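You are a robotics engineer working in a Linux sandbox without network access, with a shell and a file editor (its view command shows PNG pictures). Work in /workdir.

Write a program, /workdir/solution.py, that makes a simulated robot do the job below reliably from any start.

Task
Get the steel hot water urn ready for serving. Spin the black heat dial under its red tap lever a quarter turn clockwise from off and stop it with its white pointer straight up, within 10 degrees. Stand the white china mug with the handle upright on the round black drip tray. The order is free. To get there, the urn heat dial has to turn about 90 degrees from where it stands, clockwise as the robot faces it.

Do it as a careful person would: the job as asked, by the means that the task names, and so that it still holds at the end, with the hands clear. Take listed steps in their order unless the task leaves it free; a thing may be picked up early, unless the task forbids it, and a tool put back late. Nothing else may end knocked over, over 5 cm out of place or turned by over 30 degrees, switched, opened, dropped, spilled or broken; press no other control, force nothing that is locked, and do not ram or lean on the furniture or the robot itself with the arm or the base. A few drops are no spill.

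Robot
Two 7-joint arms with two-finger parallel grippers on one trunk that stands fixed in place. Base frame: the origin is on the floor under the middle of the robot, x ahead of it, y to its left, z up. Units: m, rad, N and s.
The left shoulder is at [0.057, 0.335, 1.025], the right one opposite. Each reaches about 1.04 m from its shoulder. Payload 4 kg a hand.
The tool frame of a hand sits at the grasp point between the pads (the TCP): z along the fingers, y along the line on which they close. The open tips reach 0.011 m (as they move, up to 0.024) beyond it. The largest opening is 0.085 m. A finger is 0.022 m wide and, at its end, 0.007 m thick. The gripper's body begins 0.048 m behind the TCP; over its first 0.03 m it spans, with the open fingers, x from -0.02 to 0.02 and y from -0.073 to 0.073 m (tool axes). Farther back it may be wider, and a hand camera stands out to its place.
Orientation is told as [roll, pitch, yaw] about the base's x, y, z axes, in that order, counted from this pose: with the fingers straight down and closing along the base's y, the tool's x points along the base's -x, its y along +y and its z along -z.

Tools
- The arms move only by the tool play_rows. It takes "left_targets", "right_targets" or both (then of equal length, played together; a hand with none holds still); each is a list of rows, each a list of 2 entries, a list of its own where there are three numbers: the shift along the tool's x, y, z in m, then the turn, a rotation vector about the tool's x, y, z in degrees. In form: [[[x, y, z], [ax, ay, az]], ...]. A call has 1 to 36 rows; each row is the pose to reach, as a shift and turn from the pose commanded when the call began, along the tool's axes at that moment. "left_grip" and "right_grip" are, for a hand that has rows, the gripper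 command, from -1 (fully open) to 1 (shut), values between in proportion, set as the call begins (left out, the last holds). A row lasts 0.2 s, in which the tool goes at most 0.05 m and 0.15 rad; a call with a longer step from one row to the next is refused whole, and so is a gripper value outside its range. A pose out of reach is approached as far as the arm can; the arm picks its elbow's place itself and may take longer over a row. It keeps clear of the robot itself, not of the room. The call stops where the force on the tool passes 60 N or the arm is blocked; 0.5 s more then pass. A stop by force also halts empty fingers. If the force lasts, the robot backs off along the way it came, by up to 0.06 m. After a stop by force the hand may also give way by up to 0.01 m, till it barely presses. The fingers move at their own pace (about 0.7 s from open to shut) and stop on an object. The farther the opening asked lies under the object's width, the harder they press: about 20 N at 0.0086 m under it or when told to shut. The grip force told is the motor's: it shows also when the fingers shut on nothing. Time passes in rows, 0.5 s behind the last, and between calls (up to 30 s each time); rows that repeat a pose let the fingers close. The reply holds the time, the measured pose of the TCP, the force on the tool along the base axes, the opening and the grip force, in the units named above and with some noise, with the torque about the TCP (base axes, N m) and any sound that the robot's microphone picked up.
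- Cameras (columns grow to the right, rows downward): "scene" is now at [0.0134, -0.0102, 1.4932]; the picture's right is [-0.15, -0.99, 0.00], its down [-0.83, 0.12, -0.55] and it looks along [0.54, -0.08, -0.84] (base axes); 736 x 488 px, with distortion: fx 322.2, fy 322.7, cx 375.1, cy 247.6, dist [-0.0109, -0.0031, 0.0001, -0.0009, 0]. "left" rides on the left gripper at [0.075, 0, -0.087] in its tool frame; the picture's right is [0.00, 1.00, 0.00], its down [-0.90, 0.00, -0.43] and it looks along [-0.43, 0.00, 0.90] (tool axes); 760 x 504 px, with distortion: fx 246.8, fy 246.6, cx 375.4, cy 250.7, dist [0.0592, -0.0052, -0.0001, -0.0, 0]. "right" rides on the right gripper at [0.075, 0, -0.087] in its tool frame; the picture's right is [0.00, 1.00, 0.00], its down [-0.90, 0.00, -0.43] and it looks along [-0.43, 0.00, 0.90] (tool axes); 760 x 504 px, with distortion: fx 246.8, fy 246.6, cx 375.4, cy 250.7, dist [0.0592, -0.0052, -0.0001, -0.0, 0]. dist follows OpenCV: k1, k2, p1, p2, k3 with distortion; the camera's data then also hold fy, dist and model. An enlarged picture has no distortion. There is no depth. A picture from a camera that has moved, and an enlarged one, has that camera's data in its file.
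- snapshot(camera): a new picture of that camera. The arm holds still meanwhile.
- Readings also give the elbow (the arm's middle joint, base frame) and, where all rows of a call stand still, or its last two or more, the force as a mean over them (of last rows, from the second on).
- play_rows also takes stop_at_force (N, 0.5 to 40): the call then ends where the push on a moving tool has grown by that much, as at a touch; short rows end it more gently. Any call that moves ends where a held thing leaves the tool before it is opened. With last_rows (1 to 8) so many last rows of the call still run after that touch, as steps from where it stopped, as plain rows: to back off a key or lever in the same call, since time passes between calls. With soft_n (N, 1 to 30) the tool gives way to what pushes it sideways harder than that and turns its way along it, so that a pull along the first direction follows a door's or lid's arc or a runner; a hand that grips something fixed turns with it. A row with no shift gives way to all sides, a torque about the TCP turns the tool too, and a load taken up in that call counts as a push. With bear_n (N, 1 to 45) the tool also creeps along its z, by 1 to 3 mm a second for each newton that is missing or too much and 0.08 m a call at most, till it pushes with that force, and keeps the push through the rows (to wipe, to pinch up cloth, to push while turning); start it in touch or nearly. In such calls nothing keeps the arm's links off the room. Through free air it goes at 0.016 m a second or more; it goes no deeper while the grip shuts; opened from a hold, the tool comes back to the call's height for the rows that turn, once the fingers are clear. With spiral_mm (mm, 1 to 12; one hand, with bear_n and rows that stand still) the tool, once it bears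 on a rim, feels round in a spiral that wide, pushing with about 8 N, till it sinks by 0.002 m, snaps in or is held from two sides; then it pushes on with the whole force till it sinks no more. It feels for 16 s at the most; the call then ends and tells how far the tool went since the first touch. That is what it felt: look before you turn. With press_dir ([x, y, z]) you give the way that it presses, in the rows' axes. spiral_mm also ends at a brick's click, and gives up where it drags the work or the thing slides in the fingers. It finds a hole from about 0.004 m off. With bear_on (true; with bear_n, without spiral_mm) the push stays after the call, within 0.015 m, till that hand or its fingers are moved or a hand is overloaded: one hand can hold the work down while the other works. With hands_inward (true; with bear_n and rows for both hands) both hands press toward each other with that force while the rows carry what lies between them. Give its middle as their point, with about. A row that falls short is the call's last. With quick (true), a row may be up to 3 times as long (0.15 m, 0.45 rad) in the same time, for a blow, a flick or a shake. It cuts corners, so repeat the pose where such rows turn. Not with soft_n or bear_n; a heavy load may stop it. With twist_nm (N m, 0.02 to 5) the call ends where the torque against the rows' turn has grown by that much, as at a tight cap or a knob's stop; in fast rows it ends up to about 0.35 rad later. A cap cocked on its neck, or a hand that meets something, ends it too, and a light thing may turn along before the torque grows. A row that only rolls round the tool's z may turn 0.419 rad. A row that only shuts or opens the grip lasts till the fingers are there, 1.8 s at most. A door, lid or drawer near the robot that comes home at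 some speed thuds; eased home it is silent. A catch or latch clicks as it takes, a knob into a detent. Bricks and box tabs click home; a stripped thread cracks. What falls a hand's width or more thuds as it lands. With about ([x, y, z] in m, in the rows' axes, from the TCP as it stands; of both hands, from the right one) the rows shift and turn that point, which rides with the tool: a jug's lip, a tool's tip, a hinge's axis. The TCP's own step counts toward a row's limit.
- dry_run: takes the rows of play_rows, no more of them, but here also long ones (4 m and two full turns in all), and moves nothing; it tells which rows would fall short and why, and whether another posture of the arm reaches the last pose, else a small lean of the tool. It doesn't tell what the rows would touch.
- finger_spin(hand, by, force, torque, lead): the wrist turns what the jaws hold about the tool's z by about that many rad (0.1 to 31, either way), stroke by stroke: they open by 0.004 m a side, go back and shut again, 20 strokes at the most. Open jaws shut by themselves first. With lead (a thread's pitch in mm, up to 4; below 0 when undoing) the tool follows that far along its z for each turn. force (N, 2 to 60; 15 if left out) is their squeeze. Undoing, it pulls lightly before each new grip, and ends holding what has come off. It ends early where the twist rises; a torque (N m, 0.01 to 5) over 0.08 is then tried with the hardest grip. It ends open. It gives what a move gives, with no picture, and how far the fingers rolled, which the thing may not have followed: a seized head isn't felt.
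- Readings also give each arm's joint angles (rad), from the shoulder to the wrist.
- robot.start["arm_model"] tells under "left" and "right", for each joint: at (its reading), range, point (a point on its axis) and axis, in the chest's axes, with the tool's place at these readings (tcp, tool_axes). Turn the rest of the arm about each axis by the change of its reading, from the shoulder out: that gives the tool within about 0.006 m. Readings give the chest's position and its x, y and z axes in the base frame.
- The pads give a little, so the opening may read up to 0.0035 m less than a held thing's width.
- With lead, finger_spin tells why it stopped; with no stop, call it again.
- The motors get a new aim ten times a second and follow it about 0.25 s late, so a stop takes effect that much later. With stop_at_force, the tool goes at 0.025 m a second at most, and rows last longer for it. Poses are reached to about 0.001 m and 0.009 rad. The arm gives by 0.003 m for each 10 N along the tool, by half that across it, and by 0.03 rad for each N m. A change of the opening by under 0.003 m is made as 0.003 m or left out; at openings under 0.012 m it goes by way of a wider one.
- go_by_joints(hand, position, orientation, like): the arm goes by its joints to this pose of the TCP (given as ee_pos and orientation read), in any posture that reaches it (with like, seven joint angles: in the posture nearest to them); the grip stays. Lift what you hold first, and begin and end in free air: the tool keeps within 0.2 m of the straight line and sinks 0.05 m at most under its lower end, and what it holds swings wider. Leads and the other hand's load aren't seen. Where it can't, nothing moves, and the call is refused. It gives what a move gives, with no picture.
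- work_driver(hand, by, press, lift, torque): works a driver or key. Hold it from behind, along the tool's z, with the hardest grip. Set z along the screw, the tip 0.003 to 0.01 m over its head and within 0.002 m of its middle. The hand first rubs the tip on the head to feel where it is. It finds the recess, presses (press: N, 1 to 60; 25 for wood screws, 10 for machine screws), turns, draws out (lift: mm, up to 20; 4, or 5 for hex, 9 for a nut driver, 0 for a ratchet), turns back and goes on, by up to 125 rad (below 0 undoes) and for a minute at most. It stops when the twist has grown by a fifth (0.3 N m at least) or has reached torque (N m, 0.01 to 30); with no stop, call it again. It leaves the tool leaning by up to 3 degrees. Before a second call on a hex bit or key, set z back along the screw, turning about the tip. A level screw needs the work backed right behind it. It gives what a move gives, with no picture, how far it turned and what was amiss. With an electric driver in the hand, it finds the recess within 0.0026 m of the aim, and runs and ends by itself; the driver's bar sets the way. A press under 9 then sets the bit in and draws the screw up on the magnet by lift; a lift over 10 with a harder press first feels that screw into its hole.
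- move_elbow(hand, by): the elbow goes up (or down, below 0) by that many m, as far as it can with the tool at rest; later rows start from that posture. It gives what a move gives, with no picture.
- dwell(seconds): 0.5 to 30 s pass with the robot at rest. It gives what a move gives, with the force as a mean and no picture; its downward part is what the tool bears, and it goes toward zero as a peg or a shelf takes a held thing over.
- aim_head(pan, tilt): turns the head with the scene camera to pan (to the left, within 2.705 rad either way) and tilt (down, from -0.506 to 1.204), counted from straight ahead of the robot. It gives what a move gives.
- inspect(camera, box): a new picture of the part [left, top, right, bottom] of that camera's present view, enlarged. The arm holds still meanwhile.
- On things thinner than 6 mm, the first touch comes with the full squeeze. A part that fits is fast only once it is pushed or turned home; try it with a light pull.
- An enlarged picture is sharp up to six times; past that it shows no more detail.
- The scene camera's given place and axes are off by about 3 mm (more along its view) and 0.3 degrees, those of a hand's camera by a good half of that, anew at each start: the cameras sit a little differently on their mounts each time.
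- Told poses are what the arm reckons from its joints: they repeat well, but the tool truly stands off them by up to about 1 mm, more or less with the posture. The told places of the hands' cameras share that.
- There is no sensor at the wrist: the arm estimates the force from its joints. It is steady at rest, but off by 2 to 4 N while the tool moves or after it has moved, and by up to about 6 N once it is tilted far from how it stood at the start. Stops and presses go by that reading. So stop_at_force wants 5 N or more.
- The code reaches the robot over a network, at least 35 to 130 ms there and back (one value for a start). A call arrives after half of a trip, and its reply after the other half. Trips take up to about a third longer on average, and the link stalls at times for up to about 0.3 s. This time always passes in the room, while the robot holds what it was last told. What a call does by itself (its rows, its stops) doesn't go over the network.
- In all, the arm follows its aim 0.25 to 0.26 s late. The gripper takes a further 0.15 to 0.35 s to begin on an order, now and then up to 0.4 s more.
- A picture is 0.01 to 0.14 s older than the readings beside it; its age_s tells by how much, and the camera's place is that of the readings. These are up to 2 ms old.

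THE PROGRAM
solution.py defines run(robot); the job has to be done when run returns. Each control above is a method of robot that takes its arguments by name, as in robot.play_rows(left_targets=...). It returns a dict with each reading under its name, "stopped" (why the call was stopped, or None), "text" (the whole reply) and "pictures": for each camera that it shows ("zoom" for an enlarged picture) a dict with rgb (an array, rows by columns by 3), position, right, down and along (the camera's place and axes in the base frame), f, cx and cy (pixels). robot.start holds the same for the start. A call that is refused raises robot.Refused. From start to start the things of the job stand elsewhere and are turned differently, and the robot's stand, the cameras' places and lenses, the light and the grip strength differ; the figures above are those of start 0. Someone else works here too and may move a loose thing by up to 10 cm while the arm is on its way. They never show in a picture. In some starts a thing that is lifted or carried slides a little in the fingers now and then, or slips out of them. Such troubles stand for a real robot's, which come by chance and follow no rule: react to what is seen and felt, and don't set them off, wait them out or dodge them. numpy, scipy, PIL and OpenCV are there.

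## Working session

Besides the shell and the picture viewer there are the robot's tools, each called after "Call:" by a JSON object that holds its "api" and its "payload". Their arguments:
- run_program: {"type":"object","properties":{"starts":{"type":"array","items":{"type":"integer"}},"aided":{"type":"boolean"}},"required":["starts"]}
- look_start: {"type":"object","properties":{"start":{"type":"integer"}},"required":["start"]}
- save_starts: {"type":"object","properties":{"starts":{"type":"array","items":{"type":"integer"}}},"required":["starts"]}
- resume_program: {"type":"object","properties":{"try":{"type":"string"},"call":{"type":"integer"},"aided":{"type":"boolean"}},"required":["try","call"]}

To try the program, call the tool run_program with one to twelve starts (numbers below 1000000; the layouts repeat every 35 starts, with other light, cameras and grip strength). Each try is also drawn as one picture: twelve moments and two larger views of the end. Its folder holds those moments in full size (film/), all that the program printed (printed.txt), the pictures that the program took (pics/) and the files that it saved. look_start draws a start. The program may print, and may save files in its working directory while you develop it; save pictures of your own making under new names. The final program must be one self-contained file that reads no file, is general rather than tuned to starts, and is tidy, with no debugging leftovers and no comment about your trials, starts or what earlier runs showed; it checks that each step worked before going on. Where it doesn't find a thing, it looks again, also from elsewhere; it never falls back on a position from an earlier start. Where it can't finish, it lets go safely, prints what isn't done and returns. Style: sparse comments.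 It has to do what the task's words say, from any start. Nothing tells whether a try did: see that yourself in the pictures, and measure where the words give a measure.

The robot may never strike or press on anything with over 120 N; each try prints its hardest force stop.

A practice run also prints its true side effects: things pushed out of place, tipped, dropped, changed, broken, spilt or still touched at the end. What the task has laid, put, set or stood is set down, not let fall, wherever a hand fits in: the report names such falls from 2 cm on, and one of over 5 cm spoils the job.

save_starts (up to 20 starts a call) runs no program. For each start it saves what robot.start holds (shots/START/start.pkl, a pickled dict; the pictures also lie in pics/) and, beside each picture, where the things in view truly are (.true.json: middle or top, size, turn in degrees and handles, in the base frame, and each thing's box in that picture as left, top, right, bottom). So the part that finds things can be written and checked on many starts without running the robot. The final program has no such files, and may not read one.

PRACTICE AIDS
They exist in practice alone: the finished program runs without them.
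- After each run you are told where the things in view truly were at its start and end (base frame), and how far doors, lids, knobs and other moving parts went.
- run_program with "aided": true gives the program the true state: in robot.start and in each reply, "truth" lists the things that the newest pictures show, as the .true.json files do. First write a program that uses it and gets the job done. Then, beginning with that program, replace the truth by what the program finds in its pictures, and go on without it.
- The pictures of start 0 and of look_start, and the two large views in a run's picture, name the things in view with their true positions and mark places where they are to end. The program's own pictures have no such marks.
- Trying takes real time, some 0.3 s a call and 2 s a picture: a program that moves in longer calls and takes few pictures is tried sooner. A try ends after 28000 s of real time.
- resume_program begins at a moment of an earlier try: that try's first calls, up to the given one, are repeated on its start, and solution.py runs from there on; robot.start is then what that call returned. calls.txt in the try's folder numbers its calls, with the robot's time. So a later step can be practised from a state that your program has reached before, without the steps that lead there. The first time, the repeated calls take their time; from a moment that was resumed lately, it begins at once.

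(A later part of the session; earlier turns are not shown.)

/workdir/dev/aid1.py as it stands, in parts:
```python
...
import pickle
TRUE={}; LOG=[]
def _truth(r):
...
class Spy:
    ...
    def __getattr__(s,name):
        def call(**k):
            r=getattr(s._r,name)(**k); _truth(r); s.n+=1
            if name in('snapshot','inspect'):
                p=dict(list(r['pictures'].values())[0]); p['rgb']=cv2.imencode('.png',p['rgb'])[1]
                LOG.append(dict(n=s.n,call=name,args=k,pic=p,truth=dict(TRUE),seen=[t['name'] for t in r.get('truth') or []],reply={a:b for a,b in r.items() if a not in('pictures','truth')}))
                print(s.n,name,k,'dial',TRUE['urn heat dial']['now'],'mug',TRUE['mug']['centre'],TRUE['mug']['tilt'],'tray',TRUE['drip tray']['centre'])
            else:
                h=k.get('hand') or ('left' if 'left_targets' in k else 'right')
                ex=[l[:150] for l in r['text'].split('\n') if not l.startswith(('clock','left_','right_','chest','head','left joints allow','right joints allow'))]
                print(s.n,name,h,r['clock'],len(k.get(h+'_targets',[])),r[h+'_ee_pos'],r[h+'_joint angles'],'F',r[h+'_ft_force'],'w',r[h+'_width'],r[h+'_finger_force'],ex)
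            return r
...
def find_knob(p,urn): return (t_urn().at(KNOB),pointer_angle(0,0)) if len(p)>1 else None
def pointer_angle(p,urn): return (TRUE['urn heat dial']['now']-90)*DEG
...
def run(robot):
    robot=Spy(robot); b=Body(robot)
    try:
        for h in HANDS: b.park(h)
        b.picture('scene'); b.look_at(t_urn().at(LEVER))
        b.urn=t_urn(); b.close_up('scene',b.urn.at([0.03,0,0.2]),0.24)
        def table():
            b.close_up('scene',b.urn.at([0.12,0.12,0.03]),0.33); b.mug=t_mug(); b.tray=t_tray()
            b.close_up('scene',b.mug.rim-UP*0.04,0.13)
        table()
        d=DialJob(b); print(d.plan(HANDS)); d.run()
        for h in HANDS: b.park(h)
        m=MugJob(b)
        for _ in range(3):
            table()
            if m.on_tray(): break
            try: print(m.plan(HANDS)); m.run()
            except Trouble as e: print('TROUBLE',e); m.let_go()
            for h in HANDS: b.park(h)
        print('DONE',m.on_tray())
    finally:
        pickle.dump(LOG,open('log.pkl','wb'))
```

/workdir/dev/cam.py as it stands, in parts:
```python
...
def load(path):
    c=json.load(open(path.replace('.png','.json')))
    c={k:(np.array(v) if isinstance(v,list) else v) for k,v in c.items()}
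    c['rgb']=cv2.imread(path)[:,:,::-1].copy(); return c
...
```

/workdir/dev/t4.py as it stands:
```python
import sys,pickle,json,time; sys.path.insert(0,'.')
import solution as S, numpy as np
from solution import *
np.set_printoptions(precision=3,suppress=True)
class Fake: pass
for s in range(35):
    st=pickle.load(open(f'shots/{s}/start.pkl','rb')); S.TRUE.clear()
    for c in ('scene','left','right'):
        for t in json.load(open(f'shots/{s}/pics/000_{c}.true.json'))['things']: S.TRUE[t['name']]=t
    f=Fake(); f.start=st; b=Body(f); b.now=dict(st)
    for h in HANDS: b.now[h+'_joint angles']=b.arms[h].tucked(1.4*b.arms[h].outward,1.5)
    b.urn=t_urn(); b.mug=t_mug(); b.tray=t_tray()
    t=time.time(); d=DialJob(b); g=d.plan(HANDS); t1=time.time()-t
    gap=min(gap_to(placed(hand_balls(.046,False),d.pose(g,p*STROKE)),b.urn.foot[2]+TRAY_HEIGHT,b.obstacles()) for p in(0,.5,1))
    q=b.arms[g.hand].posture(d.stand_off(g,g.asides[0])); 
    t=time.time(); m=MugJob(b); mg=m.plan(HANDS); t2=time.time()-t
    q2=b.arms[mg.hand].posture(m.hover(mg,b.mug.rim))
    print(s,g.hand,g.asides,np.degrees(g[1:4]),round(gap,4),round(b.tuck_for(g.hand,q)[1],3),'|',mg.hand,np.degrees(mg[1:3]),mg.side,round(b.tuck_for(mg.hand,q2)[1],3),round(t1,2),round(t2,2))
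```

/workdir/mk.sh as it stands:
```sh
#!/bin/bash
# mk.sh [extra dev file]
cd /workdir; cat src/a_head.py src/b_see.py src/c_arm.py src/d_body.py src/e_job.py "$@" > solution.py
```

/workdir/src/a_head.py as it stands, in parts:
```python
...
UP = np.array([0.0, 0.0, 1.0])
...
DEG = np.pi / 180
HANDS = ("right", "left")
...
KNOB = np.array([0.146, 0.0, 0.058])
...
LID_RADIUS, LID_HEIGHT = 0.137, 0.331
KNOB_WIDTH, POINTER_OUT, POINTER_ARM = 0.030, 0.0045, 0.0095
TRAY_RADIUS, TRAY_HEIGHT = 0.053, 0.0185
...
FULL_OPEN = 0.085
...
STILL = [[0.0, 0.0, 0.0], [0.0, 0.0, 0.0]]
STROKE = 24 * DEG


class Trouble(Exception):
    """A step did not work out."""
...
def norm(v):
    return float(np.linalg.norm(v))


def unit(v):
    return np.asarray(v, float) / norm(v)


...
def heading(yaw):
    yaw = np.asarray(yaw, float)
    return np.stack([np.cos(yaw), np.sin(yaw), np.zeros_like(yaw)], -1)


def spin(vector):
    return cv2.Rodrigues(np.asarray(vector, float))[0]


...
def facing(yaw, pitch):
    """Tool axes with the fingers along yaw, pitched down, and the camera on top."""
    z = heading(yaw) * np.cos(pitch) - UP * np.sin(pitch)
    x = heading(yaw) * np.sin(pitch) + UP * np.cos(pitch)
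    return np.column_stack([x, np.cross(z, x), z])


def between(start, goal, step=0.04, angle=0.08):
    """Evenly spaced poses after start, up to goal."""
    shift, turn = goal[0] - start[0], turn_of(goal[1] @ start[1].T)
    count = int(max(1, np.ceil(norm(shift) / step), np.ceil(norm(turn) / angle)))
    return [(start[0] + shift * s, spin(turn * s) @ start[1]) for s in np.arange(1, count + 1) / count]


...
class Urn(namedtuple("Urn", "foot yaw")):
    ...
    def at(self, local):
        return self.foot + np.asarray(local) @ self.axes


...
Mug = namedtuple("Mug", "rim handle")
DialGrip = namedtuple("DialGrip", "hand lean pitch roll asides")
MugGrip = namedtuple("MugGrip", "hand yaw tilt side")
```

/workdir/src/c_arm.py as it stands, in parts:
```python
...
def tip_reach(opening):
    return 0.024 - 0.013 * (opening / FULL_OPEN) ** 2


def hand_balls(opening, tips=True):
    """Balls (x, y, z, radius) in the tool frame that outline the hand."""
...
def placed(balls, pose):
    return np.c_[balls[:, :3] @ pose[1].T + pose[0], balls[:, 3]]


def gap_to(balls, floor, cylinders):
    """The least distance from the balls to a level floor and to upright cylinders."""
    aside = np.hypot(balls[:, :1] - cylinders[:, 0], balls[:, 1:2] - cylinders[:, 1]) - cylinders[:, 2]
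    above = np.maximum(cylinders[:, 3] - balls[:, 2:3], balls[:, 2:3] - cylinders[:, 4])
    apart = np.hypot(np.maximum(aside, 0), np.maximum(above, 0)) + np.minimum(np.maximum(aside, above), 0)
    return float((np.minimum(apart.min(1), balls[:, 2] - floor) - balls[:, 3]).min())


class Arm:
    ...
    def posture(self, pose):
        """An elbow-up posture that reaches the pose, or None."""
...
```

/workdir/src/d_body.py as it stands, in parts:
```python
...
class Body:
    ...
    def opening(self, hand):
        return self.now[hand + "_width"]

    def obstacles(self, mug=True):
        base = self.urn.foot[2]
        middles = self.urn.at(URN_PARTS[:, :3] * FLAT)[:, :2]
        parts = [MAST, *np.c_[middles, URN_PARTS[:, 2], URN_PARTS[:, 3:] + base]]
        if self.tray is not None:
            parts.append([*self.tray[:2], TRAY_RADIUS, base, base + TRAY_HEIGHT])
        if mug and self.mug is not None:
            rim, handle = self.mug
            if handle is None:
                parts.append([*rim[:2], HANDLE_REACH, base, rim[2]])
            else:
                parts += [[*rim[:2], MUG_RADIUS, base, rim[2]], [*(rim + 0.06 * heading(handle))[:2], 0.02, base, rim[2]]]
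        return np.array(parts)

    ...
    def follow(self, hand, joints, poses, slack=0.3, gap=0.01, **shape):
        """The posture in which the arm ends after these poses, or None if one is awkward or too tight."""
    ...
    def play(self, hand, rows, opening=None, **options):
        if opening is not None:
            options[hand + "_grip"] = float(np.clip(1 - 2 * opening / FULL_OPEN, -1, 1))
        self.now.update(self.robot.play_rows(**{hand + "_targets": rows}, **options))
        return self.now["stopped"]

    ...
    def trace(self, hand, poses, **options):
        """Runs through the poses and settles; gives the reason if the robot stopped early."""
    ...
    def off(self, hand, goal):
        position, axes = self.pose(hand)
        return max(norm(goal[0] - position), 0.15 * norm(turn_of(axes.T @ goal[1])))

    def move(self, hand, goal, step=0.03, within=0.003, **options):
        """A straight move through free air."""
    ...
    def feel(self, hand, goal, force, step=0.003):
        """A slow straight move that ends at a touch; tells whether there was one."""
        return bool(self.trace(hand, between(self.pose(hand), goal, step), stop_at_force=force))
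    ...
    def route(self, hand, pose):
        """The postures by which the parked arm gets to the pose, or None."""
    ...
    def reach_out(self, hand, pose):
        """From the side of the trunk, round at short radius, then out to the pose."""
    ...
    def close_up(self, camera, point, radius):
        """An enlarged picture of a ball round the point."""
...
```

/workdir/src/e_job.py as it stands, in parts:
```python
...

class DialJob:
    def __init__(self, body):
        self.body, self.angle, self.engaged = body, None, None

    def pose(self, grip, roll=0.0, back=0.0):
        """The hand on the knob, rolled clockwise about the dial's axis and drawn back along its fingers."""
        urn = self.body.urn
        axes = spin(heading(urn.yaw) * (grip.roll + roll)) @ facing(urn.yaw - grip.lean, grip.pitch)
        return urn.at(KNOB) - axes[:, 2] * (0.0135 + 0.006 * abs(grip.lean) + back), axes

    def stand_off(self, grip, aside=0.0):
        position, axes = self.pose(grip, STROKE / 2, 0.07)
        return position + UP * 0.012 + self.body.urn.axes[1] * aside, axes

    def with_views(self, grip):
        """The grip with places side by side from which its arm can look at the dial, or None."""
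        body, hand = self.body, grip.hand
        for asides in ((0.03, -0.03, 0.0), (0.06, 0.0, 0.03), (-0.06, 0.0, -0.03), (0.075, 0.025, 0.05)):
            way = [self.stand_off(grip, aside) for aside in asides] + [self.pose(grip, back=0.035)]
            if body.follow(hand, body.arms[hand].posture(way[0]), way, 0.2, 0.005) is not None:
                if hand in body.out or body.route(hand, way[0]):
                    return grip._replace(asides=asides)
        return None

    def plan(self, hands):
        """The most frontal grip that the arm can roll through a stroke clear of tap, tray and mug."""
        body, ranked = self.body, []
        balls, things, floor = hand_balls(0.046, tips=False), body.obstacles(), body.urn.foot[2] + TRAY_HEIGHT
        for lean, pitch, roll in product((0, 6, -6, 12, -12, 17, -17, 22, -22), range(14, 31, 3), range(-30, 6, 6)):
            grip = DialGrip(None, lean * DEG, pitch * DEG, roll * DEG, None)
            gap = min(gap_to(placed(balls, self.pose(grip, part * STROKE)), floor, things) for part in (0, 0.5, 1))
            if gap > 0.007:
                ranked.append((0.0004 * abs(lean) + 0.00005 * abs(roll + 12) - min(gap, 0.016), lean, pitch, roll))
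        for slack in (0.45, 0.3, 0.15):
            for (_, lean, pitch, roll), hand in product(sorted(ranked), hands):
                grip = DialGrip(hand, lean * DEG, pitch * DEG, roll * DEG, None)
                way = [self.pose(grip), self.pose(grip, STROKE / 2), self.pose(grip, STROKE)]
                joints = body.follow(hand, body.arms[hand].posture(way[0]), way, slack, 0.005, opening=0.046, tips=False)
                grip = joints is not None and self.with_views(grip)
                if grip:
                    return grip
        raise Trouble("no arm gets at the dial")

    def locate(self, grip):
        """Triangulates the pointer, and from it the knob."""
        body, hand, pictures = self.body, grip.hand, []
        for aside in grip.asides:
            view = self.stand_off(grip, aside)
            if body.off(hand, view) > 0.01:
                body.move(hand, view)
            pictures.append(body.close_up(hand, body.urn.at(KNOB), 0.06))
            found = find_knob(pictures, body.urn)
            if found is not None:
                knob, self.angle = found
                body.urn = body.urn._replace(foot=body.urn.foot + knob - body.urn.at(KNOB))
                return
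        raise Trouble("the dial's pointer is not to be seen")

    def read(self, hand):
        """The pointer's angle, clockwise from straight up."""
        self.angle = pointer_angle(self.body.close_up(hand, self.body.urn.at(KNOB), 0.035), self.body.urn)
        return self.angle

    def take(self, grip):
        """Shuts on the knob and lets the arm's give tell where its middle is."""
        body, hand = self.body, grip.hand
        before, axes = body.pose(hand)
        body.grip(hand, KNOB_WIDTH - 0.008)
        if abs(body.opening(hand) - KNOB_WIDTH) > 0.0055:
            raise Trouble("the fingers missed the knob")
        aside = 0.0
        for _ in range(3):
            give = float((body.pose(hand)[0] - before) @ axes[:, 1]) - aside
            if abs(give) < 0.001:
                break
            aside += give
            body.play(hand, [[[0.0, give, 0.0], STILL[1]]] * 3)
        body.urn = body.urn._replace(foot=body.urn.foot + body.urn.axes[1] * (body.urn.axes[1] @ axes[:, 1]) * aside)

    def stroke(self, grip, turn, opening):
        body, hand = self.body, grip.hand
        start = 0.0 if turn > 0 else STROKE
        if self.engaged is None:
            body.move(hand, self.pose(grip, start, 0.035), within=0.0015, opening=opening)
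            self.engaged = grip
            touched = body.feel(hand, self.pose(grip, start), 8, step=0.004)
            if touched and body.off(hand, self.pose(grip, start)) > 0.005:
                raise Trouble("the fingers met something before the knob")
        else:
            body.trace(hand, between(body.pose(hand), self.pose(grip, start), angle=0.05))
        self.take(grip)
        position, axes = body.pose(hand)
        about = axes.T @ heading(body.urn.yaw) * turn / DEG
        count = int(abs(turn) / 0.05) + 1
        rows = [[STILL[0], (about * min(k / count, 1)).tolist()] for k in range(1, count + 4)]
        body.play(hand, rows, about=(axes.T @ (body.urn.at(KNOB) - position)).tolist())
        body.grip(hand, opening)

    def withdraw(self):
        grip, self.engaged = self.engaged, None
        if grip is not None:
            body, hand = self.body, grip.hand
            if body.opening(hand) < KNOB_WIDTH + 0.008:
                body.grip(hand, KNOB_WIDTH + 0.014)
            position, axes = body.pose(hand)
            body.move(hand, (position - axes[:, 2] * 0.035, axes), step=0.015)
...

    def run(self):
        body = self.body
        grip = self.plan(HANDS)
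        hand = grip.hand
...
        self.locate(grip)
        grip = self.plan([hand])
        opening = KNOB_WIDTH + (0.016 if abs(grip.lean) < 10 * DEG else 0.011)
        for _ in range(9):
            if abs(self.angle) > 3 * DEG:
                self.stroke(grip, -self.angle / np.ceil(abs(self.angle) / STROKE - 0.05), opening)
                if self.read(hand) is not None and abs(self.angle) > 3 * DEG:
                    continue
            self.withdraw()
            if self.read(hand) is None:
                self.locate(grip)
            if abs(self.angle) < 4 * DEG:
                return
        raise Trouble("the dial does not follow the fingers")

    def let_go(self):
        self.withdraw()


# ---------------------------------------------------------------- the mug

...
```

```bash
cd /workdir && python - <<'EOF'
p='src/e_job.py'; s=open(p).read()
old=s[s.index("class DialJob:"):s.index("# ---------------------------------------------------------------- the mug")]
new='''class DialJob:
    OPENING = KNOB_WIDTH + 0.014

    def __init__(self, body):
        self.body, self.angle, self.engaged = body, None, None
        self.knob = body.urn.at(KNOB)
        self.free_force = None

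    def pose(self, grip, roll=0.0, back=0.0):
        """The hand on the knob, rolled clockwise about the dial's axis and drawn back along its fingers."""
        inward = heading(self.body.urn.yaw)
        axes = spin(inward * (grip.roll + roll)) @ facing(self.body.urn.yaw - grip.lean, grip.pitch)
        x, y, z = np.abs(inward @ axes)
        deepest = tip_reach(KNOB_WIDTH) * z + 0.011 * x + 0.019 * y
        return self.knob - axes[:, 2] * ((deepest - KNOB_DEPTH) / z + back), axes

    def stand_off(self, grip, aside):
        position, axes = self.pose(grip, grip.sweep / 2, 0.07)
        return position + UP * 0.012 + self.body.urn.axes[1] * aside, axes

    def with_views(self, grip):
        """The grip with places side by side from which its arm can look at the dial, or None."""
        body, hand = self.body, grip.hand
        for asides in ((0.03, -0.03, 0.0), (0.06, 0.0, 0.03), (-0.06, 0.0, -0.03), (0.075, 0.025, 0.05)):
            way = [self.stand_off(grip, aside) for aside in asides] + [self.pose(grip, back=0.035)]
            if body.follow(hand, body.arms[hand].posture(way[0]), way, 0.2, 0.005) is not None:
                if hand in body.out or body.route(hand, way[0]):
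                    return grip._replace(asides=asides)
        return None

    def plan(self, hands):
        """The squarest grip that an arm can roll through a stroke clear of tap, tray and mug."""
        body, ranked, gaps = self.body, [], {}
        balls, things = hand_balls(self.OPENING, tips=False), body.obstacles()
        for lean, pitch, roll in product((0, 5, -5, 9, -9, 13, -13), range(14, 33, 3), range(-44, 45, 4)):
            pose = self.pose(DialGrip(None, lean * DEG, pitch * DEG, roll * DEG, 0, None))
            gaps[lean, pitch, roll] = gap_to(placed(balls, pose), body.urn.foot[2] + TRAY_HEIGHT, things)
        for (lean, pitch, roll), sweep in product(gaps, (24, 16)):
            gap = min(gaps.get((lean, pitch, roll + part), 0) for part in range(0, sweep + 1, 4))
            if gap > 0.007:
                cost = 0.6 * abs(lean) + 0.05 * abs(roll + sweep / 2) - 0.4 * sweep - 1000 * min(gap, 0.015)
                ranked.append((cost, *np.radians([lean, pitch, roll, sweep])))
        for slack in (0.4, 0.25, 0.12):
            for (_, *angles), hand in product(sorted(ranked), hands):
                grip = DialGrip(hand, *angles, None)
                way = [self.pose(grip, part * grip.sweep) for part in (1, 0.5, 0)]
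                joints = body.arms[hand].posture(way[0])
                if body.follow(hand, joints, way, slack, 0.005, opening=self.OPENING, tips=False) is not None:
                    grip = self.with_views(grip)
                    if grip:
                        return grip
        raise Trouble("no arm gets at the dial")

    def locate(self, grip):
        """Finds the knob and its pointer in pictures from two places or more."""
        body, hand, pictures = self.body, grip.hand, []
        for aside in grip.asides:
            view = self.stand_off(grip, aside)
            if body.off(hand, view) > 0.01:
                body.move(hand, view)
            pictures.append(body.close_up(hand, self.knob, 0.06))
            found = find_knob(pictures, body.urn)
            if found is not None:
                self.knob, self.angle = found
                body.urn = body.urn._replace(foot=body.urn.foot + self.knob - body.urn.at(KNOB))
                return
        raise Trouble("the dial's pointer is not to be seen")

    def read(self, hand):
        """The pointer's angle, clockwise from straight up."""
        self.angle = pointer_angle(self.body.close_up(hand, self.knob, 0.035), self.body.urn)
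        return self.angle

    def enter(self, grip, roll):
        """Slides the open fingers over the knob, and backs off a little if their tips meet the urn."""
        body, hand = self.body, grip.hand
        body.move(hand, self.pose(grip, roll, 0.035), within=0.0015, opening=self.OPENING)
        self.engaged, self.free_force = grip, body.force(hand)
        goal = self.pose(grip, roll)
        if body.feel(hand, goal, 8, step=0.004):
            short = (goal[0] - body.pose(hand)[0]) @ goal[1][:, 2]
            if short > 0.005:
                raise Trouble("the fingers met something before the knob")
            self.knob = self.knob - goal[1][:, 2] * (max(short, 0) + 0.002)
            body.move(hand, self.pose(grip, roll))

    def take(self, hand):
        """Shuts on the knob, and gives way until the hand no longer pushes the urn."""
        body = self.body
        body.grip(hand, KNOB_WIDTH - 0.008)
        if abs(body.opening(hand) - KNOB_WIDTH) > 0.0055:
            raise Trouble("the fingers missed the knob")
        for _ in range(3):
            push = body.force(hand) - self.free_force
            if norm(push) < 6:
                break
            shift = unit(push) * min(0.00018 * norm(push), 0.0025)
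            self.knob = self.knob + shift
            body.play(hand, [[(body.pose(hand)[1].T @ shift).tolist(), STILL[1]]] * 4)

    def stroke(self, grip, turn):
        body, hand = self.body, grip.hand
        roll = 0.0 if turn > 0 else grip.sweep
        if self.engaged is None:
            self.enter(grip, roll)
        else:
            body.trace(hand, between(body.pose(hand), self.pose(grip, roll), angle=0.05))
        self.take(hand)
        position, axes = body.pose(hand)
        about = axes.T @ heading(body.urn.yaw) * turn / DEG
        count = int(abs(turn) / 0.05) + 1
        rows = [[STILL[0], (about * min(k / count, 1)).tolist()] for k in range(1, count + 4)]
        body.play(hand, rows, about=(axes.T @ (self.knob - position)).tolist())
        body.grip(hand, self.OPENING)

    def let_go(self):
        grip, self.engaged = self.engaged, None
        if grip is not None:
            body, hand = self.body, grip.hand
            if body.opening(hand) < self.OPENING - 0.005:
                body.grip(hand, self.OPENING)
            position, axes = body.pose(hand)
            body.move(hand, (position - axes[:, 2] * 0.035, axes), step=0.015)
            body.move(hand, self.stand_off(grip, grip.asides[-1]))

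    def run(self):
        body = self.body
        grip = self.plan(HANDS)
        hand = grip.hand
        body.reach_out(hand, self.stand_off(grip, grip.asides[0]))
        self.locate(grip)
        grip = self.plan([hand])
        for _ in range(12):
            if abs(self.angle) > 3 * DEG:
                self.stroke(grip, -self.angle / np.ceil(abs(self.angle) / grip.sweep - 0.03))
                if self.read(hand) is not None and abs(self.angle) > 3 * DEG:
                    continue
            self.let_go()
            if self.read(hand) is None:
                self.locate(grip)
            if abs(self.angle) < 4 * DEG:
                return
        raise Trouble("the dial does not follow the fingers")


'''
s=s.replace(old,new); open(p,'w').write(s)
p='src/a_head.py'; s=open(p).read()
s=s.replace('"hand lean pitch roll asides"','"hand lean pitch roll sweep asides"').replace("STROKE = 24 * DEG\n","")
s=s.replace("KNOB_WIDTH, POINTER_OUT, POINTER_ARM = 0.030, 0.0045, 0.0095","KNOB_WIDTH, KNOB_DEPTH, POINTER_OUT, POINTER_ARM = 0.030, 0.0125, 0.0045, 0.0095")
open(p,'w').write(s)
p='src/c_arm.py'; s=open(p).read()
s=s.replace("return 0.024 - 0.013 * (opening / FULL_OPEN) ** 2","return 0.024 - 0.013 * (opening / FULL_OPEN) ** 2.5"); open(p,'w').write(s)
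p='src/d_body.py'; s=open(p).read()
s=s.replace('''    def obstacles(self''','''    def force(self, hand):
        return np.array(self.now[hand + "_ft_force"])

    def obstacles(self'''); open(p,'w').write(s)
p='dev/t4.py'; s=open(p).read()
s=s.replace("g[1:4]","g[1:5]").replace("p*STROKE","p*g.sweep"); open(p,'w').write(s)
EOF
./mk.sh dev/aid1.py; python dev/t4.py | awk '$1==1||$1==8||$1==9||$1==0||$1==10||$1==22'
```

```text
0 right (0.03, -0.03, 0.0) [  0.  17. -12.  24.] 0.0148 0.035 | left [-2.469 15.   ] -1 0.097 0.21 0.11
1 left (0.075, 0.025, 0.05) [  9.  29. -32.  16.] 0.0157 0.059 | left [-51.928  25.   ] 1 0.1 6.25 0.13
8 right (0.03, -0.03, 0.0) [  0.  17. -12.  24.] 0.0148 0.037 | right [45.957 15.   ] -1 0.098 0.24 0.08
9 right (0.03, -0.03, 0.0) [  0.  17. -12.  24.] 0.0148 0.036 | right [45.904 15.   ] -1 0.098 0.19 0.08
10 right (0.03, -0.03, 0.0) [  0.  17. -12.  24.] 0.0148 0.037 | left [-10.771  15.   ] 1 0.097 0.19 0.08
22 right (0.03, -0.03, 0.0) [  0.  17. -12.  24.] 0.0148 0.036 | right [47.131 15.   ] -1 0.098 0.19 0.08
```

```bash
cd /workdir && python - <<'EOF'
p='dev/aid1.py'; s=open(p).read()
s=s.replace("TRUE={}; LOG=[]","TRUE={}; LOG=[]; TR=None\ndef tr(*a):\n    with open('trace.txt','a') as f: print(*a,file=f)")
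s=s.replace("print(s.n,","tr(s.n,").replace("print(d.plan(HANDS)); ","").replace("print(m.plan(HANDS)); ","")
open(p,'w').write(s)
EOF
./mk.sh dev/aid1.py
```

```text
(no output)
```

Call:
{"api": "run_program", "payload": {"starts": [36,2,3,5,8,10,13,17,22,26,29,33], "aided": true}}

```text
start 36: the program ran to its end; ended at 156 s after 74 calls; force stops 0; side effects: none; picture: runs/010_start36/film.png
truly, at the start (base frame, m): urn heat dial middle [0.431, -0.559, 0.768], turned to 0.0 degrees (shut 0.0, open 180.0); mug middle [0.549, -0.255, 0.757], turned 40.0 degrees; urn drip grid top [0.35, -0.438, 0.728], turned 115.0 degrees; urn tap lever middle [0.4, -0.545, 0.908], turned to 0.0 degrees (shut 0.0, open 60.0); thermometer needle middle [0.437, -0.554, 0.986], turned to -80.0 degrees (shut -120.0, open 120.0); drip tray middle [0.35, -0.43, 0.719], turned 180.0 degrees; urn lid middle [0.562, -0.62, 1.071], turned -115.0 degrees; hot water urn middle [0.536, -0.608, 0.877], turned -115.0 degrees; urn cord middle [0.287, -0.735, 0.618]
truly, at the end (base frame, m): urn heat dial middle [0.431, -0.559, 0.768], turned to 90.4 degrees (shut 0.0, open 180.0); mug middle [0.367, -0.422, 0.775], turned 23.0 degrees; urn drip grid top [0.35, -0.438, 0.728], turned 115.0 degrees; urn tap lever middle [0.4, -0.545, 0.908], turned to 0.0 degrees (shut 0.0, open 60.0); drip tray middle [0.35, -0.43, 0.719], turned 180.0 degrees
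truly, parts that move: urn heat dial turns from 0 (shut) to 180 (open) degrees: 0 at the start, 0 to 90.4 on the way, 90.4 at the end; urn tap lever turns from 0 (shut) to 60 (open) degrees: 0 at the start, 0 to 0 on the way, 0 at the end; thermometer needle turns from -120 (shut) to 120 (open) degrees: -80 at the start, -80 to -64.3 on the way, -64.3 at the end
DONE True

start 2: the program ran to its end; ended at 131 s after 63 calls; force stops 0; side effects: none; picture: runs/010_start2/film.png
truly, at the start (base frame, m): urn heat dial middle [0.771, -0.02, 0.768], turned to 0.0 degrees (shut 0.0, open 180.0); mug middle [0.629, 0.26, 0.757], turned 22.0 degrees; urn drip grid top [0.628, 0.008, 0.728], turned 160.0 degrees; urn tap lever middle [0.739, -0.031, 0.908], turned to 0.0 degrees (shut 0.0, open 60.0); drip tray middle [0.622, 0.014, 0.719], turned -135.0 degrees; urn lid middle [0.907, 0.03, 1.071], turned -70.0 degrees
truly, at the end (base frame, m): urn heat dial middle [0.771, -0.02, 0.768], turned to 89.8 degrees (shut 0.0, open 180.0); mug middle [0.638, 0.015, 0.775], turned 6.0 degrees; urn drip grid top [0.628, 0.009, 0.728], turned 160.0 degrees
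truly, parts that move: urn heat dial turns from 0 (shut) to 180 (open) degrees: 0 at the start, 0 to 90 on the way, 89.8 at the end; urn tap lever turns from 0 (shut) to 60 (open) degrees: 0 at the start, 0 to 0 on the way, 0 at the end
DONE True

start 3: the program ran to its end; ended at 129 s after 63 calls; force stops 0; side effects: none; picture: runs/010_start3/film.png
truly, at the start (base frame, m): urn heat dial middle [0.771, -0.02, 0.768], turned to 0.0 degrees (shut 0.0, open 180.0); mug middle [0.699, 0.258, 0.757], turned -115.0 degrees; urn drip grid top [0.628, 0.009, 0.728], turned 160.0 degrees; urn tap lever middle [0.739, -0.031, 0.908], turned to 0.0 degrees (shut 0.0, open 60.0); drip tray middle [0.622, 0.014, 0.719], turned -135.0 degrees; urn lid middle [0.907, 0.03, 1.071], turned -70.0 degrees; hot water urn middle [0.879, 0.02, 0.877], turned -70.0 degrees; urn cord middle [0.794, -0.245, 0.618]
truly, at the end (base frame, m): urn heat dial middle [0.771, -0.02, 0.768], turned to 89.9 degrees (shut 0.0, open 180.0); mug middle [0.608, 0.001, 0.775], turned -140.0 degrees; urn drip grid top [0.628, 0.008, 0.728], turned 160.0 degrees
truly, parts that move: urn heat dial turns from 0 (shut) to 180 (open) degrees: 0 at the start, 0 to 89.9 on the way, 89.9 at the end; urn tap lever turns from 0 (shut) to 60 (open) degrees: 0 at the start, 0 to 0 on the way, 0 at the end
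DONE True

start 5: the program ran to its end; ended at 129 s after 63 calls; force stops 0; side effects: none; picture: runs/010_start5/film.png
truly, at the start (base frame, m): urn heat dial middle [0.735, -0.126, 0.768], turned to 0.0 degrees (shut 0.0, open 180.0); mug middle [0.616, 0.178, 0.757], turned 137.0 degrees; urn drip grid top [0.593, -0.097, 0.728], turned 160.0 degrees; urn tap lever middle [0.704, -0.137, 0.908], turned to 0.0 degrees (shut 0.0, open 60.0); drip tray middle [0.587, -0.092, 0.719], turned -135.0 degrees; urn lid middle [0.871, -0.076, 1.071], turned -70.0 degrees; hot water urn middle [0.844, -0.086, 0.877], turned -70.0 degrees
truly, at the end (base frame, m): urn heat dial middle [0.735, -0.126, 0.768], turned to 90.4 degrees (shut 0.0, open 180.0); mug middle [0.582, -0.078, 0.775], turned 114.0 degrees
truly, parts that move: urn heat dial turns from 0 (shut) to 180 (open) degrees: 0 at the start, 0 to 90.4 on the way, 90.4 at the end; urn tap lever turns from 0 (shut) to 60 (open) degrees: 0 at the start, 0 to 0 on the way, 0 at the end
DONE True

start 8: the program ran to its end; ended at 131 s after 64 calls; force stops 0; side effects: none; picture: runs/010_start8/film.png
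truly, at the start (base frame, m): urn heat dial middle [0.7, -0.09, 0.768], turned to 0.0 degrees (shut 0.0, open 180.0); mug middle [0.544, 0.162, 0.757], turned 34.0 degrees; urn drip grid top [0.557, -0.062, 0.728], turned 160.0 degrees; urn tap lever middle [0.669, -0.102, 0.908], turned to 0.0 degrees (shut 0.0, open 60.0); drip tray middle [0.552, -0.056, 0.719], turned -135.0 degrees; urn lid middle [0.836, -0.041, 1.071], turned -70.0 degrees; hot water urn middle [0.809, -0.051, 0.877], turned -70.0 degrees
truly, at the end (base frame, m): urn heat dial middle [0.7, -0.09, 0.768], turned to 90.1 degrees (shut 0.0, open 180.0); mug middle [0.571, -0.05, 0.775], turned 17.0 degrees; urn drip grid top [0.557, -0.062, 0.728], turned 160.0 degrees
truly, parts that move: urn heat dial turns from 0 (shut) to 180 (open) degrees: 0 at the start, 0 to 90.1 on the way, 90.1 at the end; urn tap lever turns from 0 (shut) to 60 (open) degrees: 0 at the start, 0 to 0 on the way, 0 at the end
DONE True

start 10: the program ran to its end; ended at 133 s after 63 calls; force stops 0; side effects: none; picture: runs/010_start10/film.png
truly, at the start (base frame, m): urn heat dial middle [0.806, -0.126, 0.768], turned to 0.0 degrees (shut 0.0, open 180.0); mug middle [0.761, 0.218, 0.757], turned 112.0 degrees; urn drip grid top [0.663, -0.097, 0.728], turned 160.0 degrees; urn tap lever middle [0.775, -0.137, 0.908], turned to 0.0 degrees (shut 0.0, open 60.0); drip tray middle [0.658, -0.092, 0.719], turned -135.0 degrees; urn plug middle [0.769, -0.486, 0.62], turned -135.0 degrees; urn cord middle [0.829, -0.351, 0.618]
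truly, at the end (base frame, m): urn heat dial middle [0.806, -0.126, 0.768], turned to 90.1 degrees (shut 0.0, open 180.0); mug middle [0.659, -0.073, 0.775], turned 86.0 degrees
truly, parts that move: urn heat dial turns from 0 (shut) to 180 (open) degrees: 0 at the start, 0 to 90.1 on the way, 90.1 at the end; urn tap lever turns from 0 (shut) to 60 (open) degrees: 0 at the start, 0 to 0 on the way, 0 at the end
DONE True

start 13: the program ran to its end; ended at 128 s after 64 calls; force stops 0; side effects: none; picture: runs/010_start13/film.png
truly, at the start (base frame, m): urn heat dial middle [0.771, -0.161, 0.768], turned to 0.0 degrees (shut 0.0, open 180.0); mug middle [0.688, 0.149, 0.757], turned 40.0 degrees; urn drip grid top [0.628, -0.133, 0.728], turned 160.0 degrees; urn tap lever middle [0.739, -0.172, 0.908], turned to 0.0 degrees (shut 0.0, open 60.0); drip tray middle [0.622, -0.127, 0.719], turned -135.0 degrees; urn lid middle [0.907, -0.112, 1.071], turned -70.0 degrees; urn cord middle [0.794, -0.387, 0.618]; urn plug middle [0.734, -0.522, 0.62], turned -135.0 degrees
truly, at the end (base frame, m): urn heat dial middle [0.771, -0.161, 0.768], turned to 90.1 degrees (shut 0.0, open 180.0); mug middle [0.64, -0.121, 0.775], turned 20.0 degrees; urn drip grid top [0.628, -0.133, 0.728], turned 160.0 degrees
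truly, parts that move: urn heat dial turns from 0 (shut) to 180 (open) degrees: 0 at the start, 0 to 90.1 on the way, 90.1 at the end; urn tap lever turns from 0 (shut) to 60 (open) degrees: 0 at the start, 0 to 0 on the way, 0 at the end
DONE True

start 17: the program ran to its end; ended at 134 s after 68 calls; force stops 0; side effects: none; picture: runs/010_start17/film.png
truly, at the start (base frame, m): urn heat dial middle [0.806, -0.055, 0.768], turned to 0.0 degrees (shut 0.0, open 180.0); mug middle [0.626, 0.16, 0.757], turned 122.0 degrees; urn drip grid top [0.663, -0.027, 0.728], turned 160.0 degrees; urn tap lever middle [0.775, -0.066, 0.908], turned to 0.0 degrees (shut 0.0, open 60.0); drip tray middle [0.658, -0.021, 0.719], turned -135.0 degrees
truly, at the end (base frame, m): urn heat dial middle [0.806, -0.055, 0.768], turned to 90.1 degrees (shut 0.0, open 180.0); mug middle [0.654, -0.003, 0.775], turned 103.0 degrees; urn drip grid top [0.663, -0.027, 0.728], turned 160.0 degrees
truly, parts that move: urn heat dial turns from 0 (shut) to 180 (open) degrees: 0 at the start, 0 to 90.1 on the way, 90.1 at the end; urn tap lever turns from 0 (shut) to 60 (open) degrees: 0 at the start, 0 to 0 on the way, 0 at the end
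DONE True

start 22: the program ran to its end; ended at 130 s after 64 calls; force stops 0; side effects: none; picture: runs/010_start22/film.png
truly, at the start (base frame, m): urn heat dial middle [0.735, -0.055, 0.768], turned to 0.0 degrees (shut 0.0, open 180.0); mug middle [0.573, 0.198, 0.757], turned -3.0 degrees; urn drip grid top [0.593, -0.027, 0.728], turned 160.0 degrees; urn tap lever middle [0.704, -0.066, 0.908], turned to 0.0 degrees (shut 0.0, open 60.0); drip tray middle [0.587, -0.021, 0.719], turned -135.0 degrees; urn lid middle [0.871, -0.005, 1.071], turned -70.0 degrees
truly, at the end (base frame, m): urn heat dial middle [0.735, -0.055, 0.768], turned to 90.5 degrees (shut 0.0, open 180.0); mug middle [0.605, -0.027, 0.775], turned -20.0 degrees; urn drip grid top [0.593, -0.027, 0.728], turned 160.0 degrees
truly, parts that move: urn heat dial turns from 0 (shut) to 180 (open) degrees: 0 at the start, 0 to 90.5 on the way, 90.5 at the end; urn tap lever turns from 0 (shut) to 60 (open) degrees: 0 at the start, 0 to 0 on the way, 0 at the end
DONE True

start 26: the program ran to its end; ended at 128 s after 64 calls; force stops 0; side effects: none; picture: runs/010_start26/film.png
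truly, at the start (base frame, m): urn heat dial middle [0.806, -0.126, 0.768], turned to 0.0 degrees (shut 0.0, open 180.0); mug middle [0.635, 0.116, 0.757], turned -40.0 degrees; urn drip grid top [0.663, -0.097, 0.728], turned 160.0 degrees; urn tap lever middle [0.775, -0.137, 0.908], turned to 0.0 degrees (shut 0.0, open 60.0); drip tray middle [0.658, -0.092, 0.719], turned -135.0 degrees
truly, at the end (base frame, m): urn heat dial middle [0.806, -0.126, 0.768], turned to 89.9 degrees (shut 0.0, open 180.0); mug middle [0.669, -0.108, 0.775], turned -58.0 degrees; urn drip grid top [0.663, -0.097, 0.728], turned 160.0 degrees
truly, parts that move: urn heat dial turns from 0 (shut) to 180 (open) degrees: 0 at the start, 0 to 89.9 on the way, 89.9 at the end; urn tap lever turns from 0 (shut) to 60 (open) degrees: 0 at the start, 0 to 0 on the way, 0 at the end
DONE True

start 29: the program ran to its end; ended at 126 s after 63 calls; force stops 0; side effects: none; picture: runs/010_start29/film.png
truly, at the start (base frame, m): urn heat dial middle [0.735, -0.126, 0.768], turned to 0.0 degrees (shut 0.0, open 180.0); mug middle [0.61, 0.094, 0.757], turned -142.0 degrees; urn drip grid top [0.593, -0.097, 0.728], turned 160.0 degrees; urn tap lever middle [0.704, -0.137, 0.908], turned to 0.0 degrees (shut 0.0, open 60.0); thermometer needle middle [0.736, -0.117, 0.986], turned to -80.0 degrees (shut -120.0, open 120.0); drip tray middle [0.587, -0.092, 0.719], turned -135.0 degrees
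truly, at the end (base frame, m): urn heat dial middle [0.735, -0.126, 0.768], turned to 89.8 degrees (shut 0.0, open 180.0); mug middle [0.574, -0.103, 0.775], turned -150.0 degrees; urn drip grid top [0.593, -0.098, 0.728], turned 160.0 degrees
truly, parts that move: urn heat dial turns from 0 (shut) to 180 (open) degrees: 0 at the start, 0 to 89.8 on the way, 89.8 at the end; urn tap lever turns from 0 (shut) to 60 (open) degrees: 0 at the start, 0 to 0 on the way, 0 at the end; thermometer needle turns from -120 (shut) to 120 (open) degrees: -80 at the start, -80 to -68.4 on the way, -68.4 at the end
DONE True

start 33: the program ran to its end; ended at 135 s after 70 calls; force stops 0; side effects: none; picture: runs/010_start33/film.png
truly, at the start (base frame, m): urn heat dial middle [0.806, -0.055, 0.768], turned to 0.0 degrees (shut 0.0, open 180.0); mug middle [0.779, 0.278, 0.757], turned -77.0 degrees; urn drip grid top [0.663, -0.027, 0.728], turned 160.0 degrees; urn tap lever middle [0.775, -0.066, 0.908], turned to 0.0 degrees (shut 0.0, open 60.0); drip tray middle [0.658, -0.021, 0.719], turned -135.0 degrees; urn plug middle [0.769, -0.416, 0.62], turned -135.0 degrees; urn cord middle [0.829, -0.281, 0.618]; urn lid middle [0.942, -0.005, 1.071], turned -70.0 degrees
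truly, at the end (base frame, m): urn heat dial middle [0.806, -0.055, 0.768], turned to 89.9 degrees (shut 0.0, open 180.0); mug middle [0.657, -0.041, 0.775], turned -96.0 degrees; urn drip grid top [0.663, -0.027, 0.728], turned 160.0 degrees
truly, parts that move: urn heat dial turns from 0 (shut) to 180 (open) degrees: 0 at the start, 0 to 89.9 on the way, 89.9 at the end; urn tap lever turns from 0 (shut) to 60 (open) degrees: 0 at the start, 0 to 0 on the way, 0 at the end
DONE True
```

```bash
cd /workdir && cat > dev/data.py <<'EOF'
import sys,pickle,glob,json,cv2,numpy as np
sys.path.insert(0,'/workdir')
np.set_printoptions(precision=4,suppress=True,linewidth=200)
def logs(pat='0*'):
    for f in sorted(glob.glob(f'/workdir/runs/{pat}/log.pkl')):
        L=pickle.load(open(f,'rb'))
        if len(L)>8: yield f.split('/')[-2],L
def data(e):
    p=dict(e['pic']); p['rgb']=cv2.imdecode(p['rgb'],1); return p
def montage(ims,cols,size,path,labels=None):
    W,H=size; rows=(len(ims)+cols-1)//cols; M=np.zeros((rows*H,cols*W,3),np.uint8)
    for i,im in enumerate(ims):
        im=np.clip(im,0,255).astype(np.uint8)
        if im.ndim==2: im=np.dstack([im]*3)
        s=min(W/im.shape[1],H/im.shape[0]); im=cv2.resize(im,None,fx=s,fy=s,interpolation=cv2.INTER_AREA if s<1 else cv2.INTER_CUBIC)[:H,:W]
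        im=np.ascontiguousarray(im)
        if labels: cv2.putText(im,str(labels[i]),(3,12),0,0.42,(255,255,0),1)
        r,c=divmod(i,cols); M[r*H:r*H+im.shape[0],c*W:c*W+im.shape[1]]=im
    cv2.imwrite(path,M[:,:,::-1])
EOF
python - <<'EOF'
import sys; sys.path.insert(0,'dev')
from data import *
A=[];B=[];lab=[]
for n,L in logs('010*'):
    A.append(data(L[2])['rgb']); B.append(data(L[3])['rgb']); lab.append(n[4:])
    print(n,[ (e['n'],e['call'][:4],e['args']['camera'][0]) for e in L][:0],A[-1].shape,B[-1].shape)
montage(A,4,(370,370),'pics/a.png',lab); montage(B,4,(370,370),'pics/b.png',lab)
EOF
```

```text
010_start10 [] (486, 736, 3) (486, 736, 3)
010_start13 [] (486, 736, 3) (486, 736, 3)
010_start17 [] (486, 736, 3) (486, 736, 3)
010_start2 [] (486, 736, 3) (486, 736, 3)
010_start22 [] (486, 736, 3) (486, 736, 3)
010_start26 [] (486, 736, 3) (486, 736, 3)
010_start29 [] (486, 736, 3) (486, 736, 3)
010_start3 [] (486, 736, 3) (486, 736, 3)
010_start33 [] (486, 736, 3) (486, 736, 3)
010_start36 [] (486, 736, 3) (486, 736, 3)
010_start5 [] (486, 736, 3) (486, 736, 3)
010_start8 [] (486, 736, 3) (486, 736, 3)
```

View /workdir/pics/a.png

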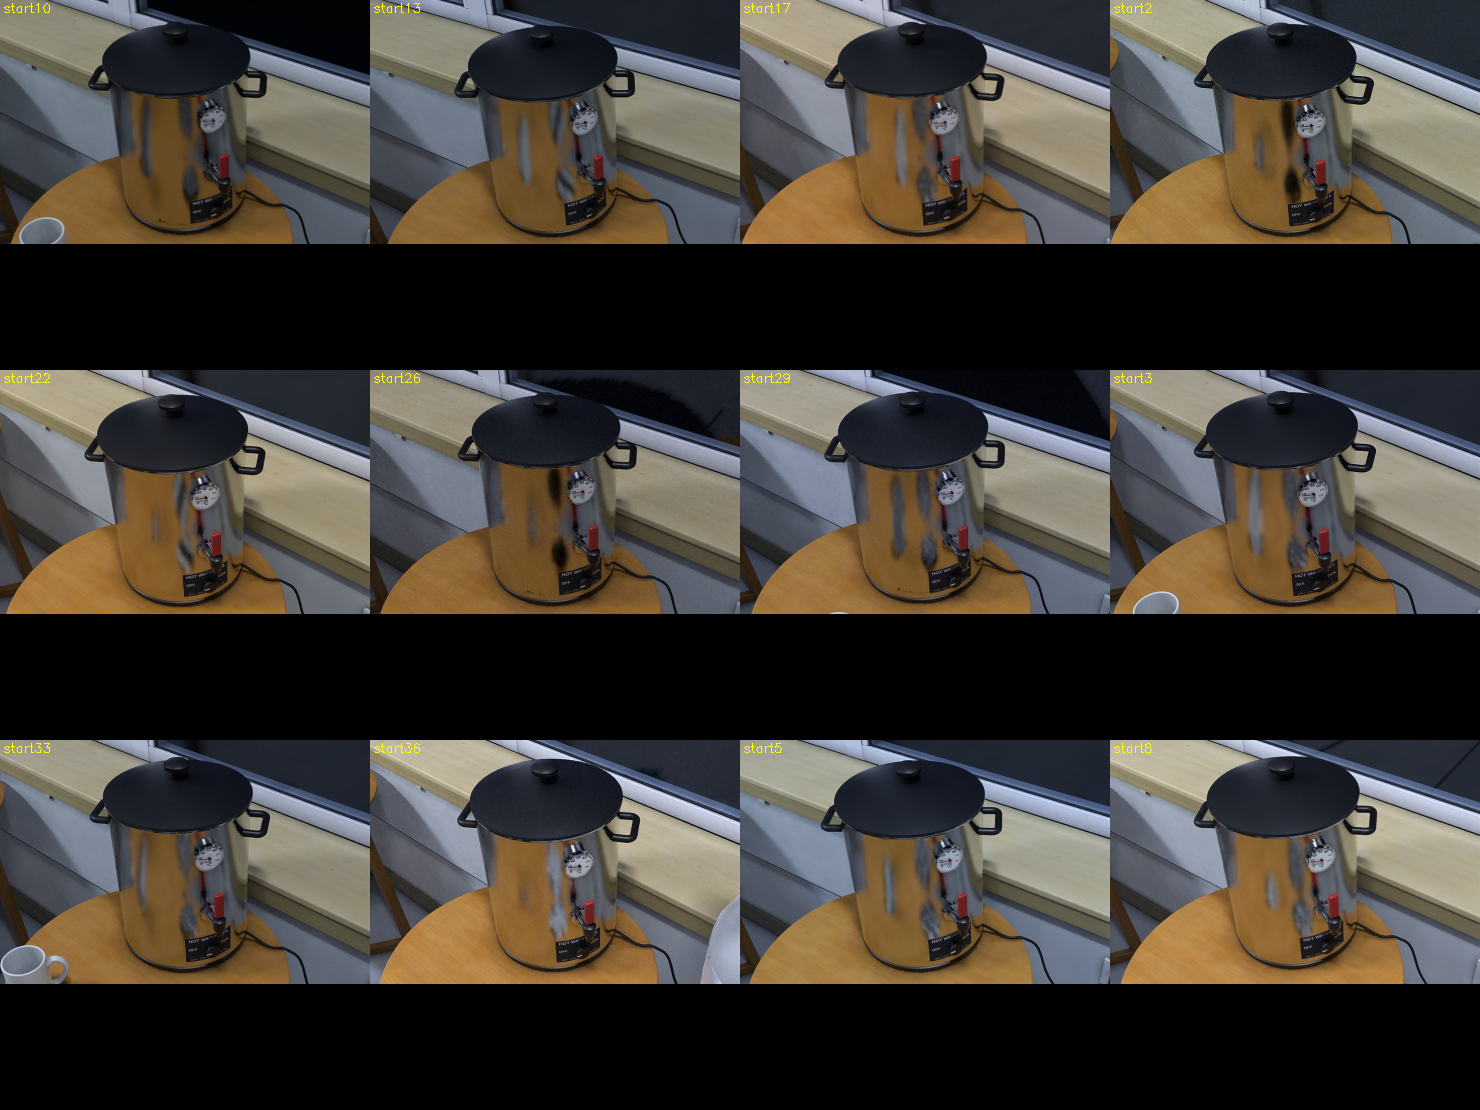

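View /workdir/pics/b.png

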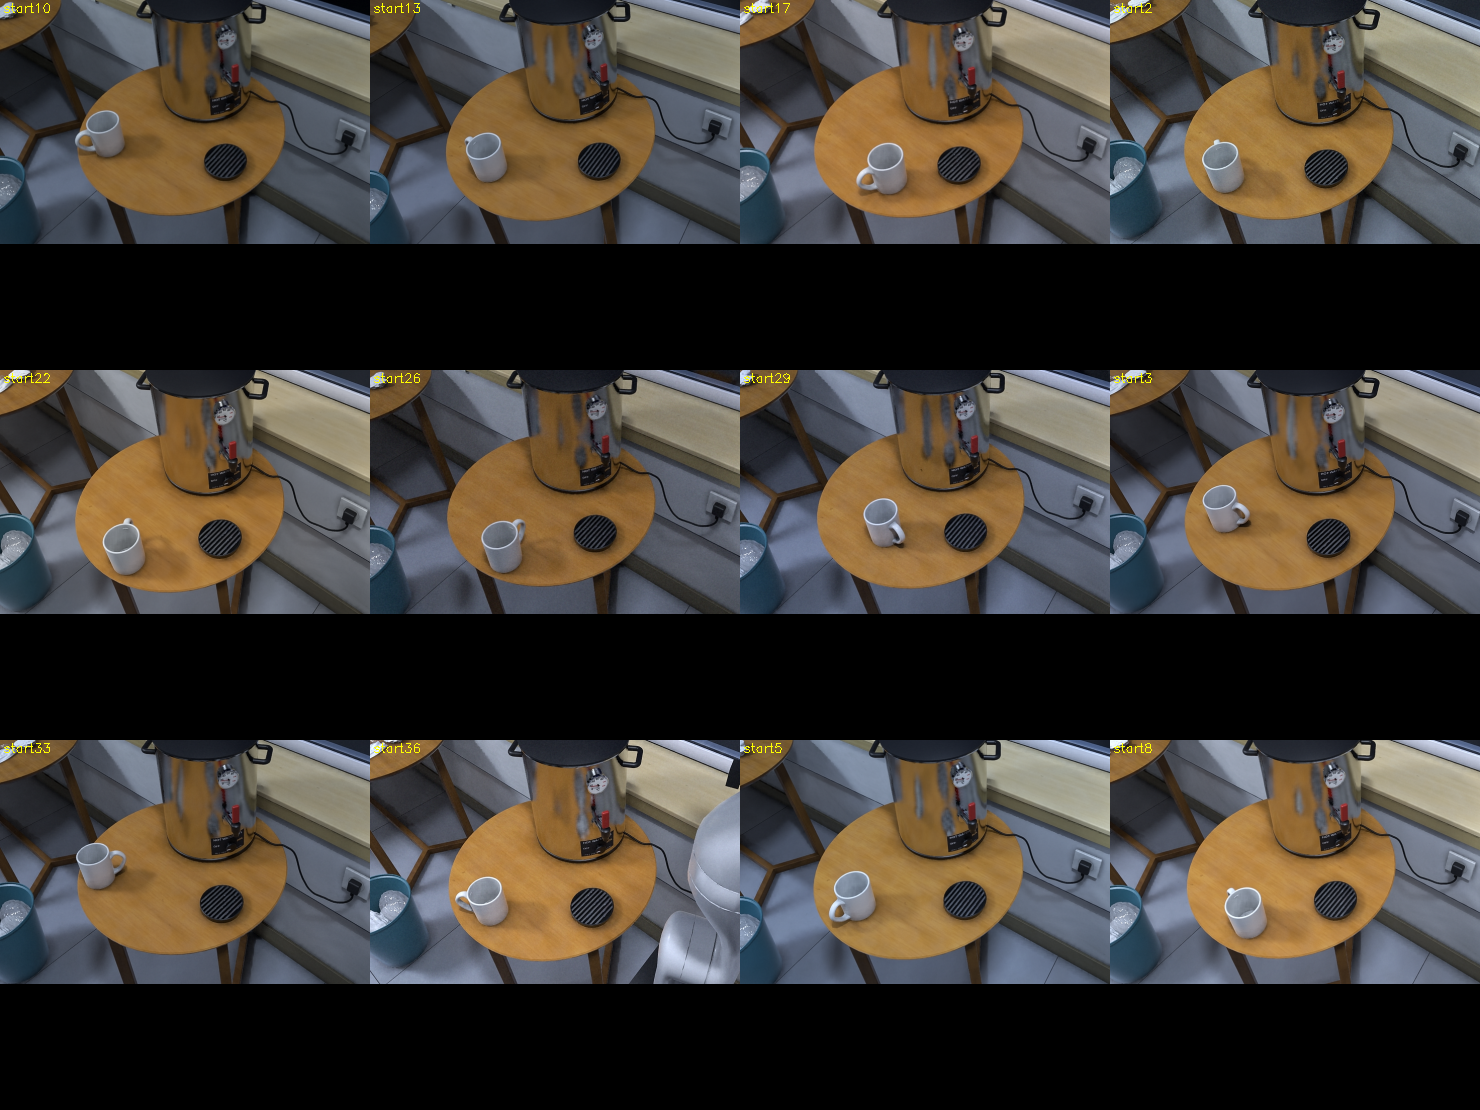

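```bash
cd /workdir && python - <<'EOF'
import sys; sys.path.insert(0,'dev')
from data import *
A=[];B=[];lab=[];lb=[]
for n,L in logs('010*'):
    if n[9:] not in('10','36','2','33'): continue
    d=[e for e in L if e['call']=='inspect' and e['args']['camera']!='scene']
    for e in (d[0],d[1],d[2],d[-2],d[-1]):
        A.append(data(e)['rgb'][:,60:-60]); lab.append(f"{n[4:]} {e['n']} {e['truth']['urn heat dial']['now']}")
    d=[e for e in L if e['call']=='snapshot' and e['args']['camera']!='scene']
    if n[9:] in('10','33'):
      for e in d[-6:]:
        B.append(data(e)['rgb']); lb.append(f"{n[4:]} {e['n']}")
montage(A,5,(320,252),'pics/a.png',lab); montage(B,3,(532,353),'pics/b.png',lb)
EOF
```

```text
(no output)
```

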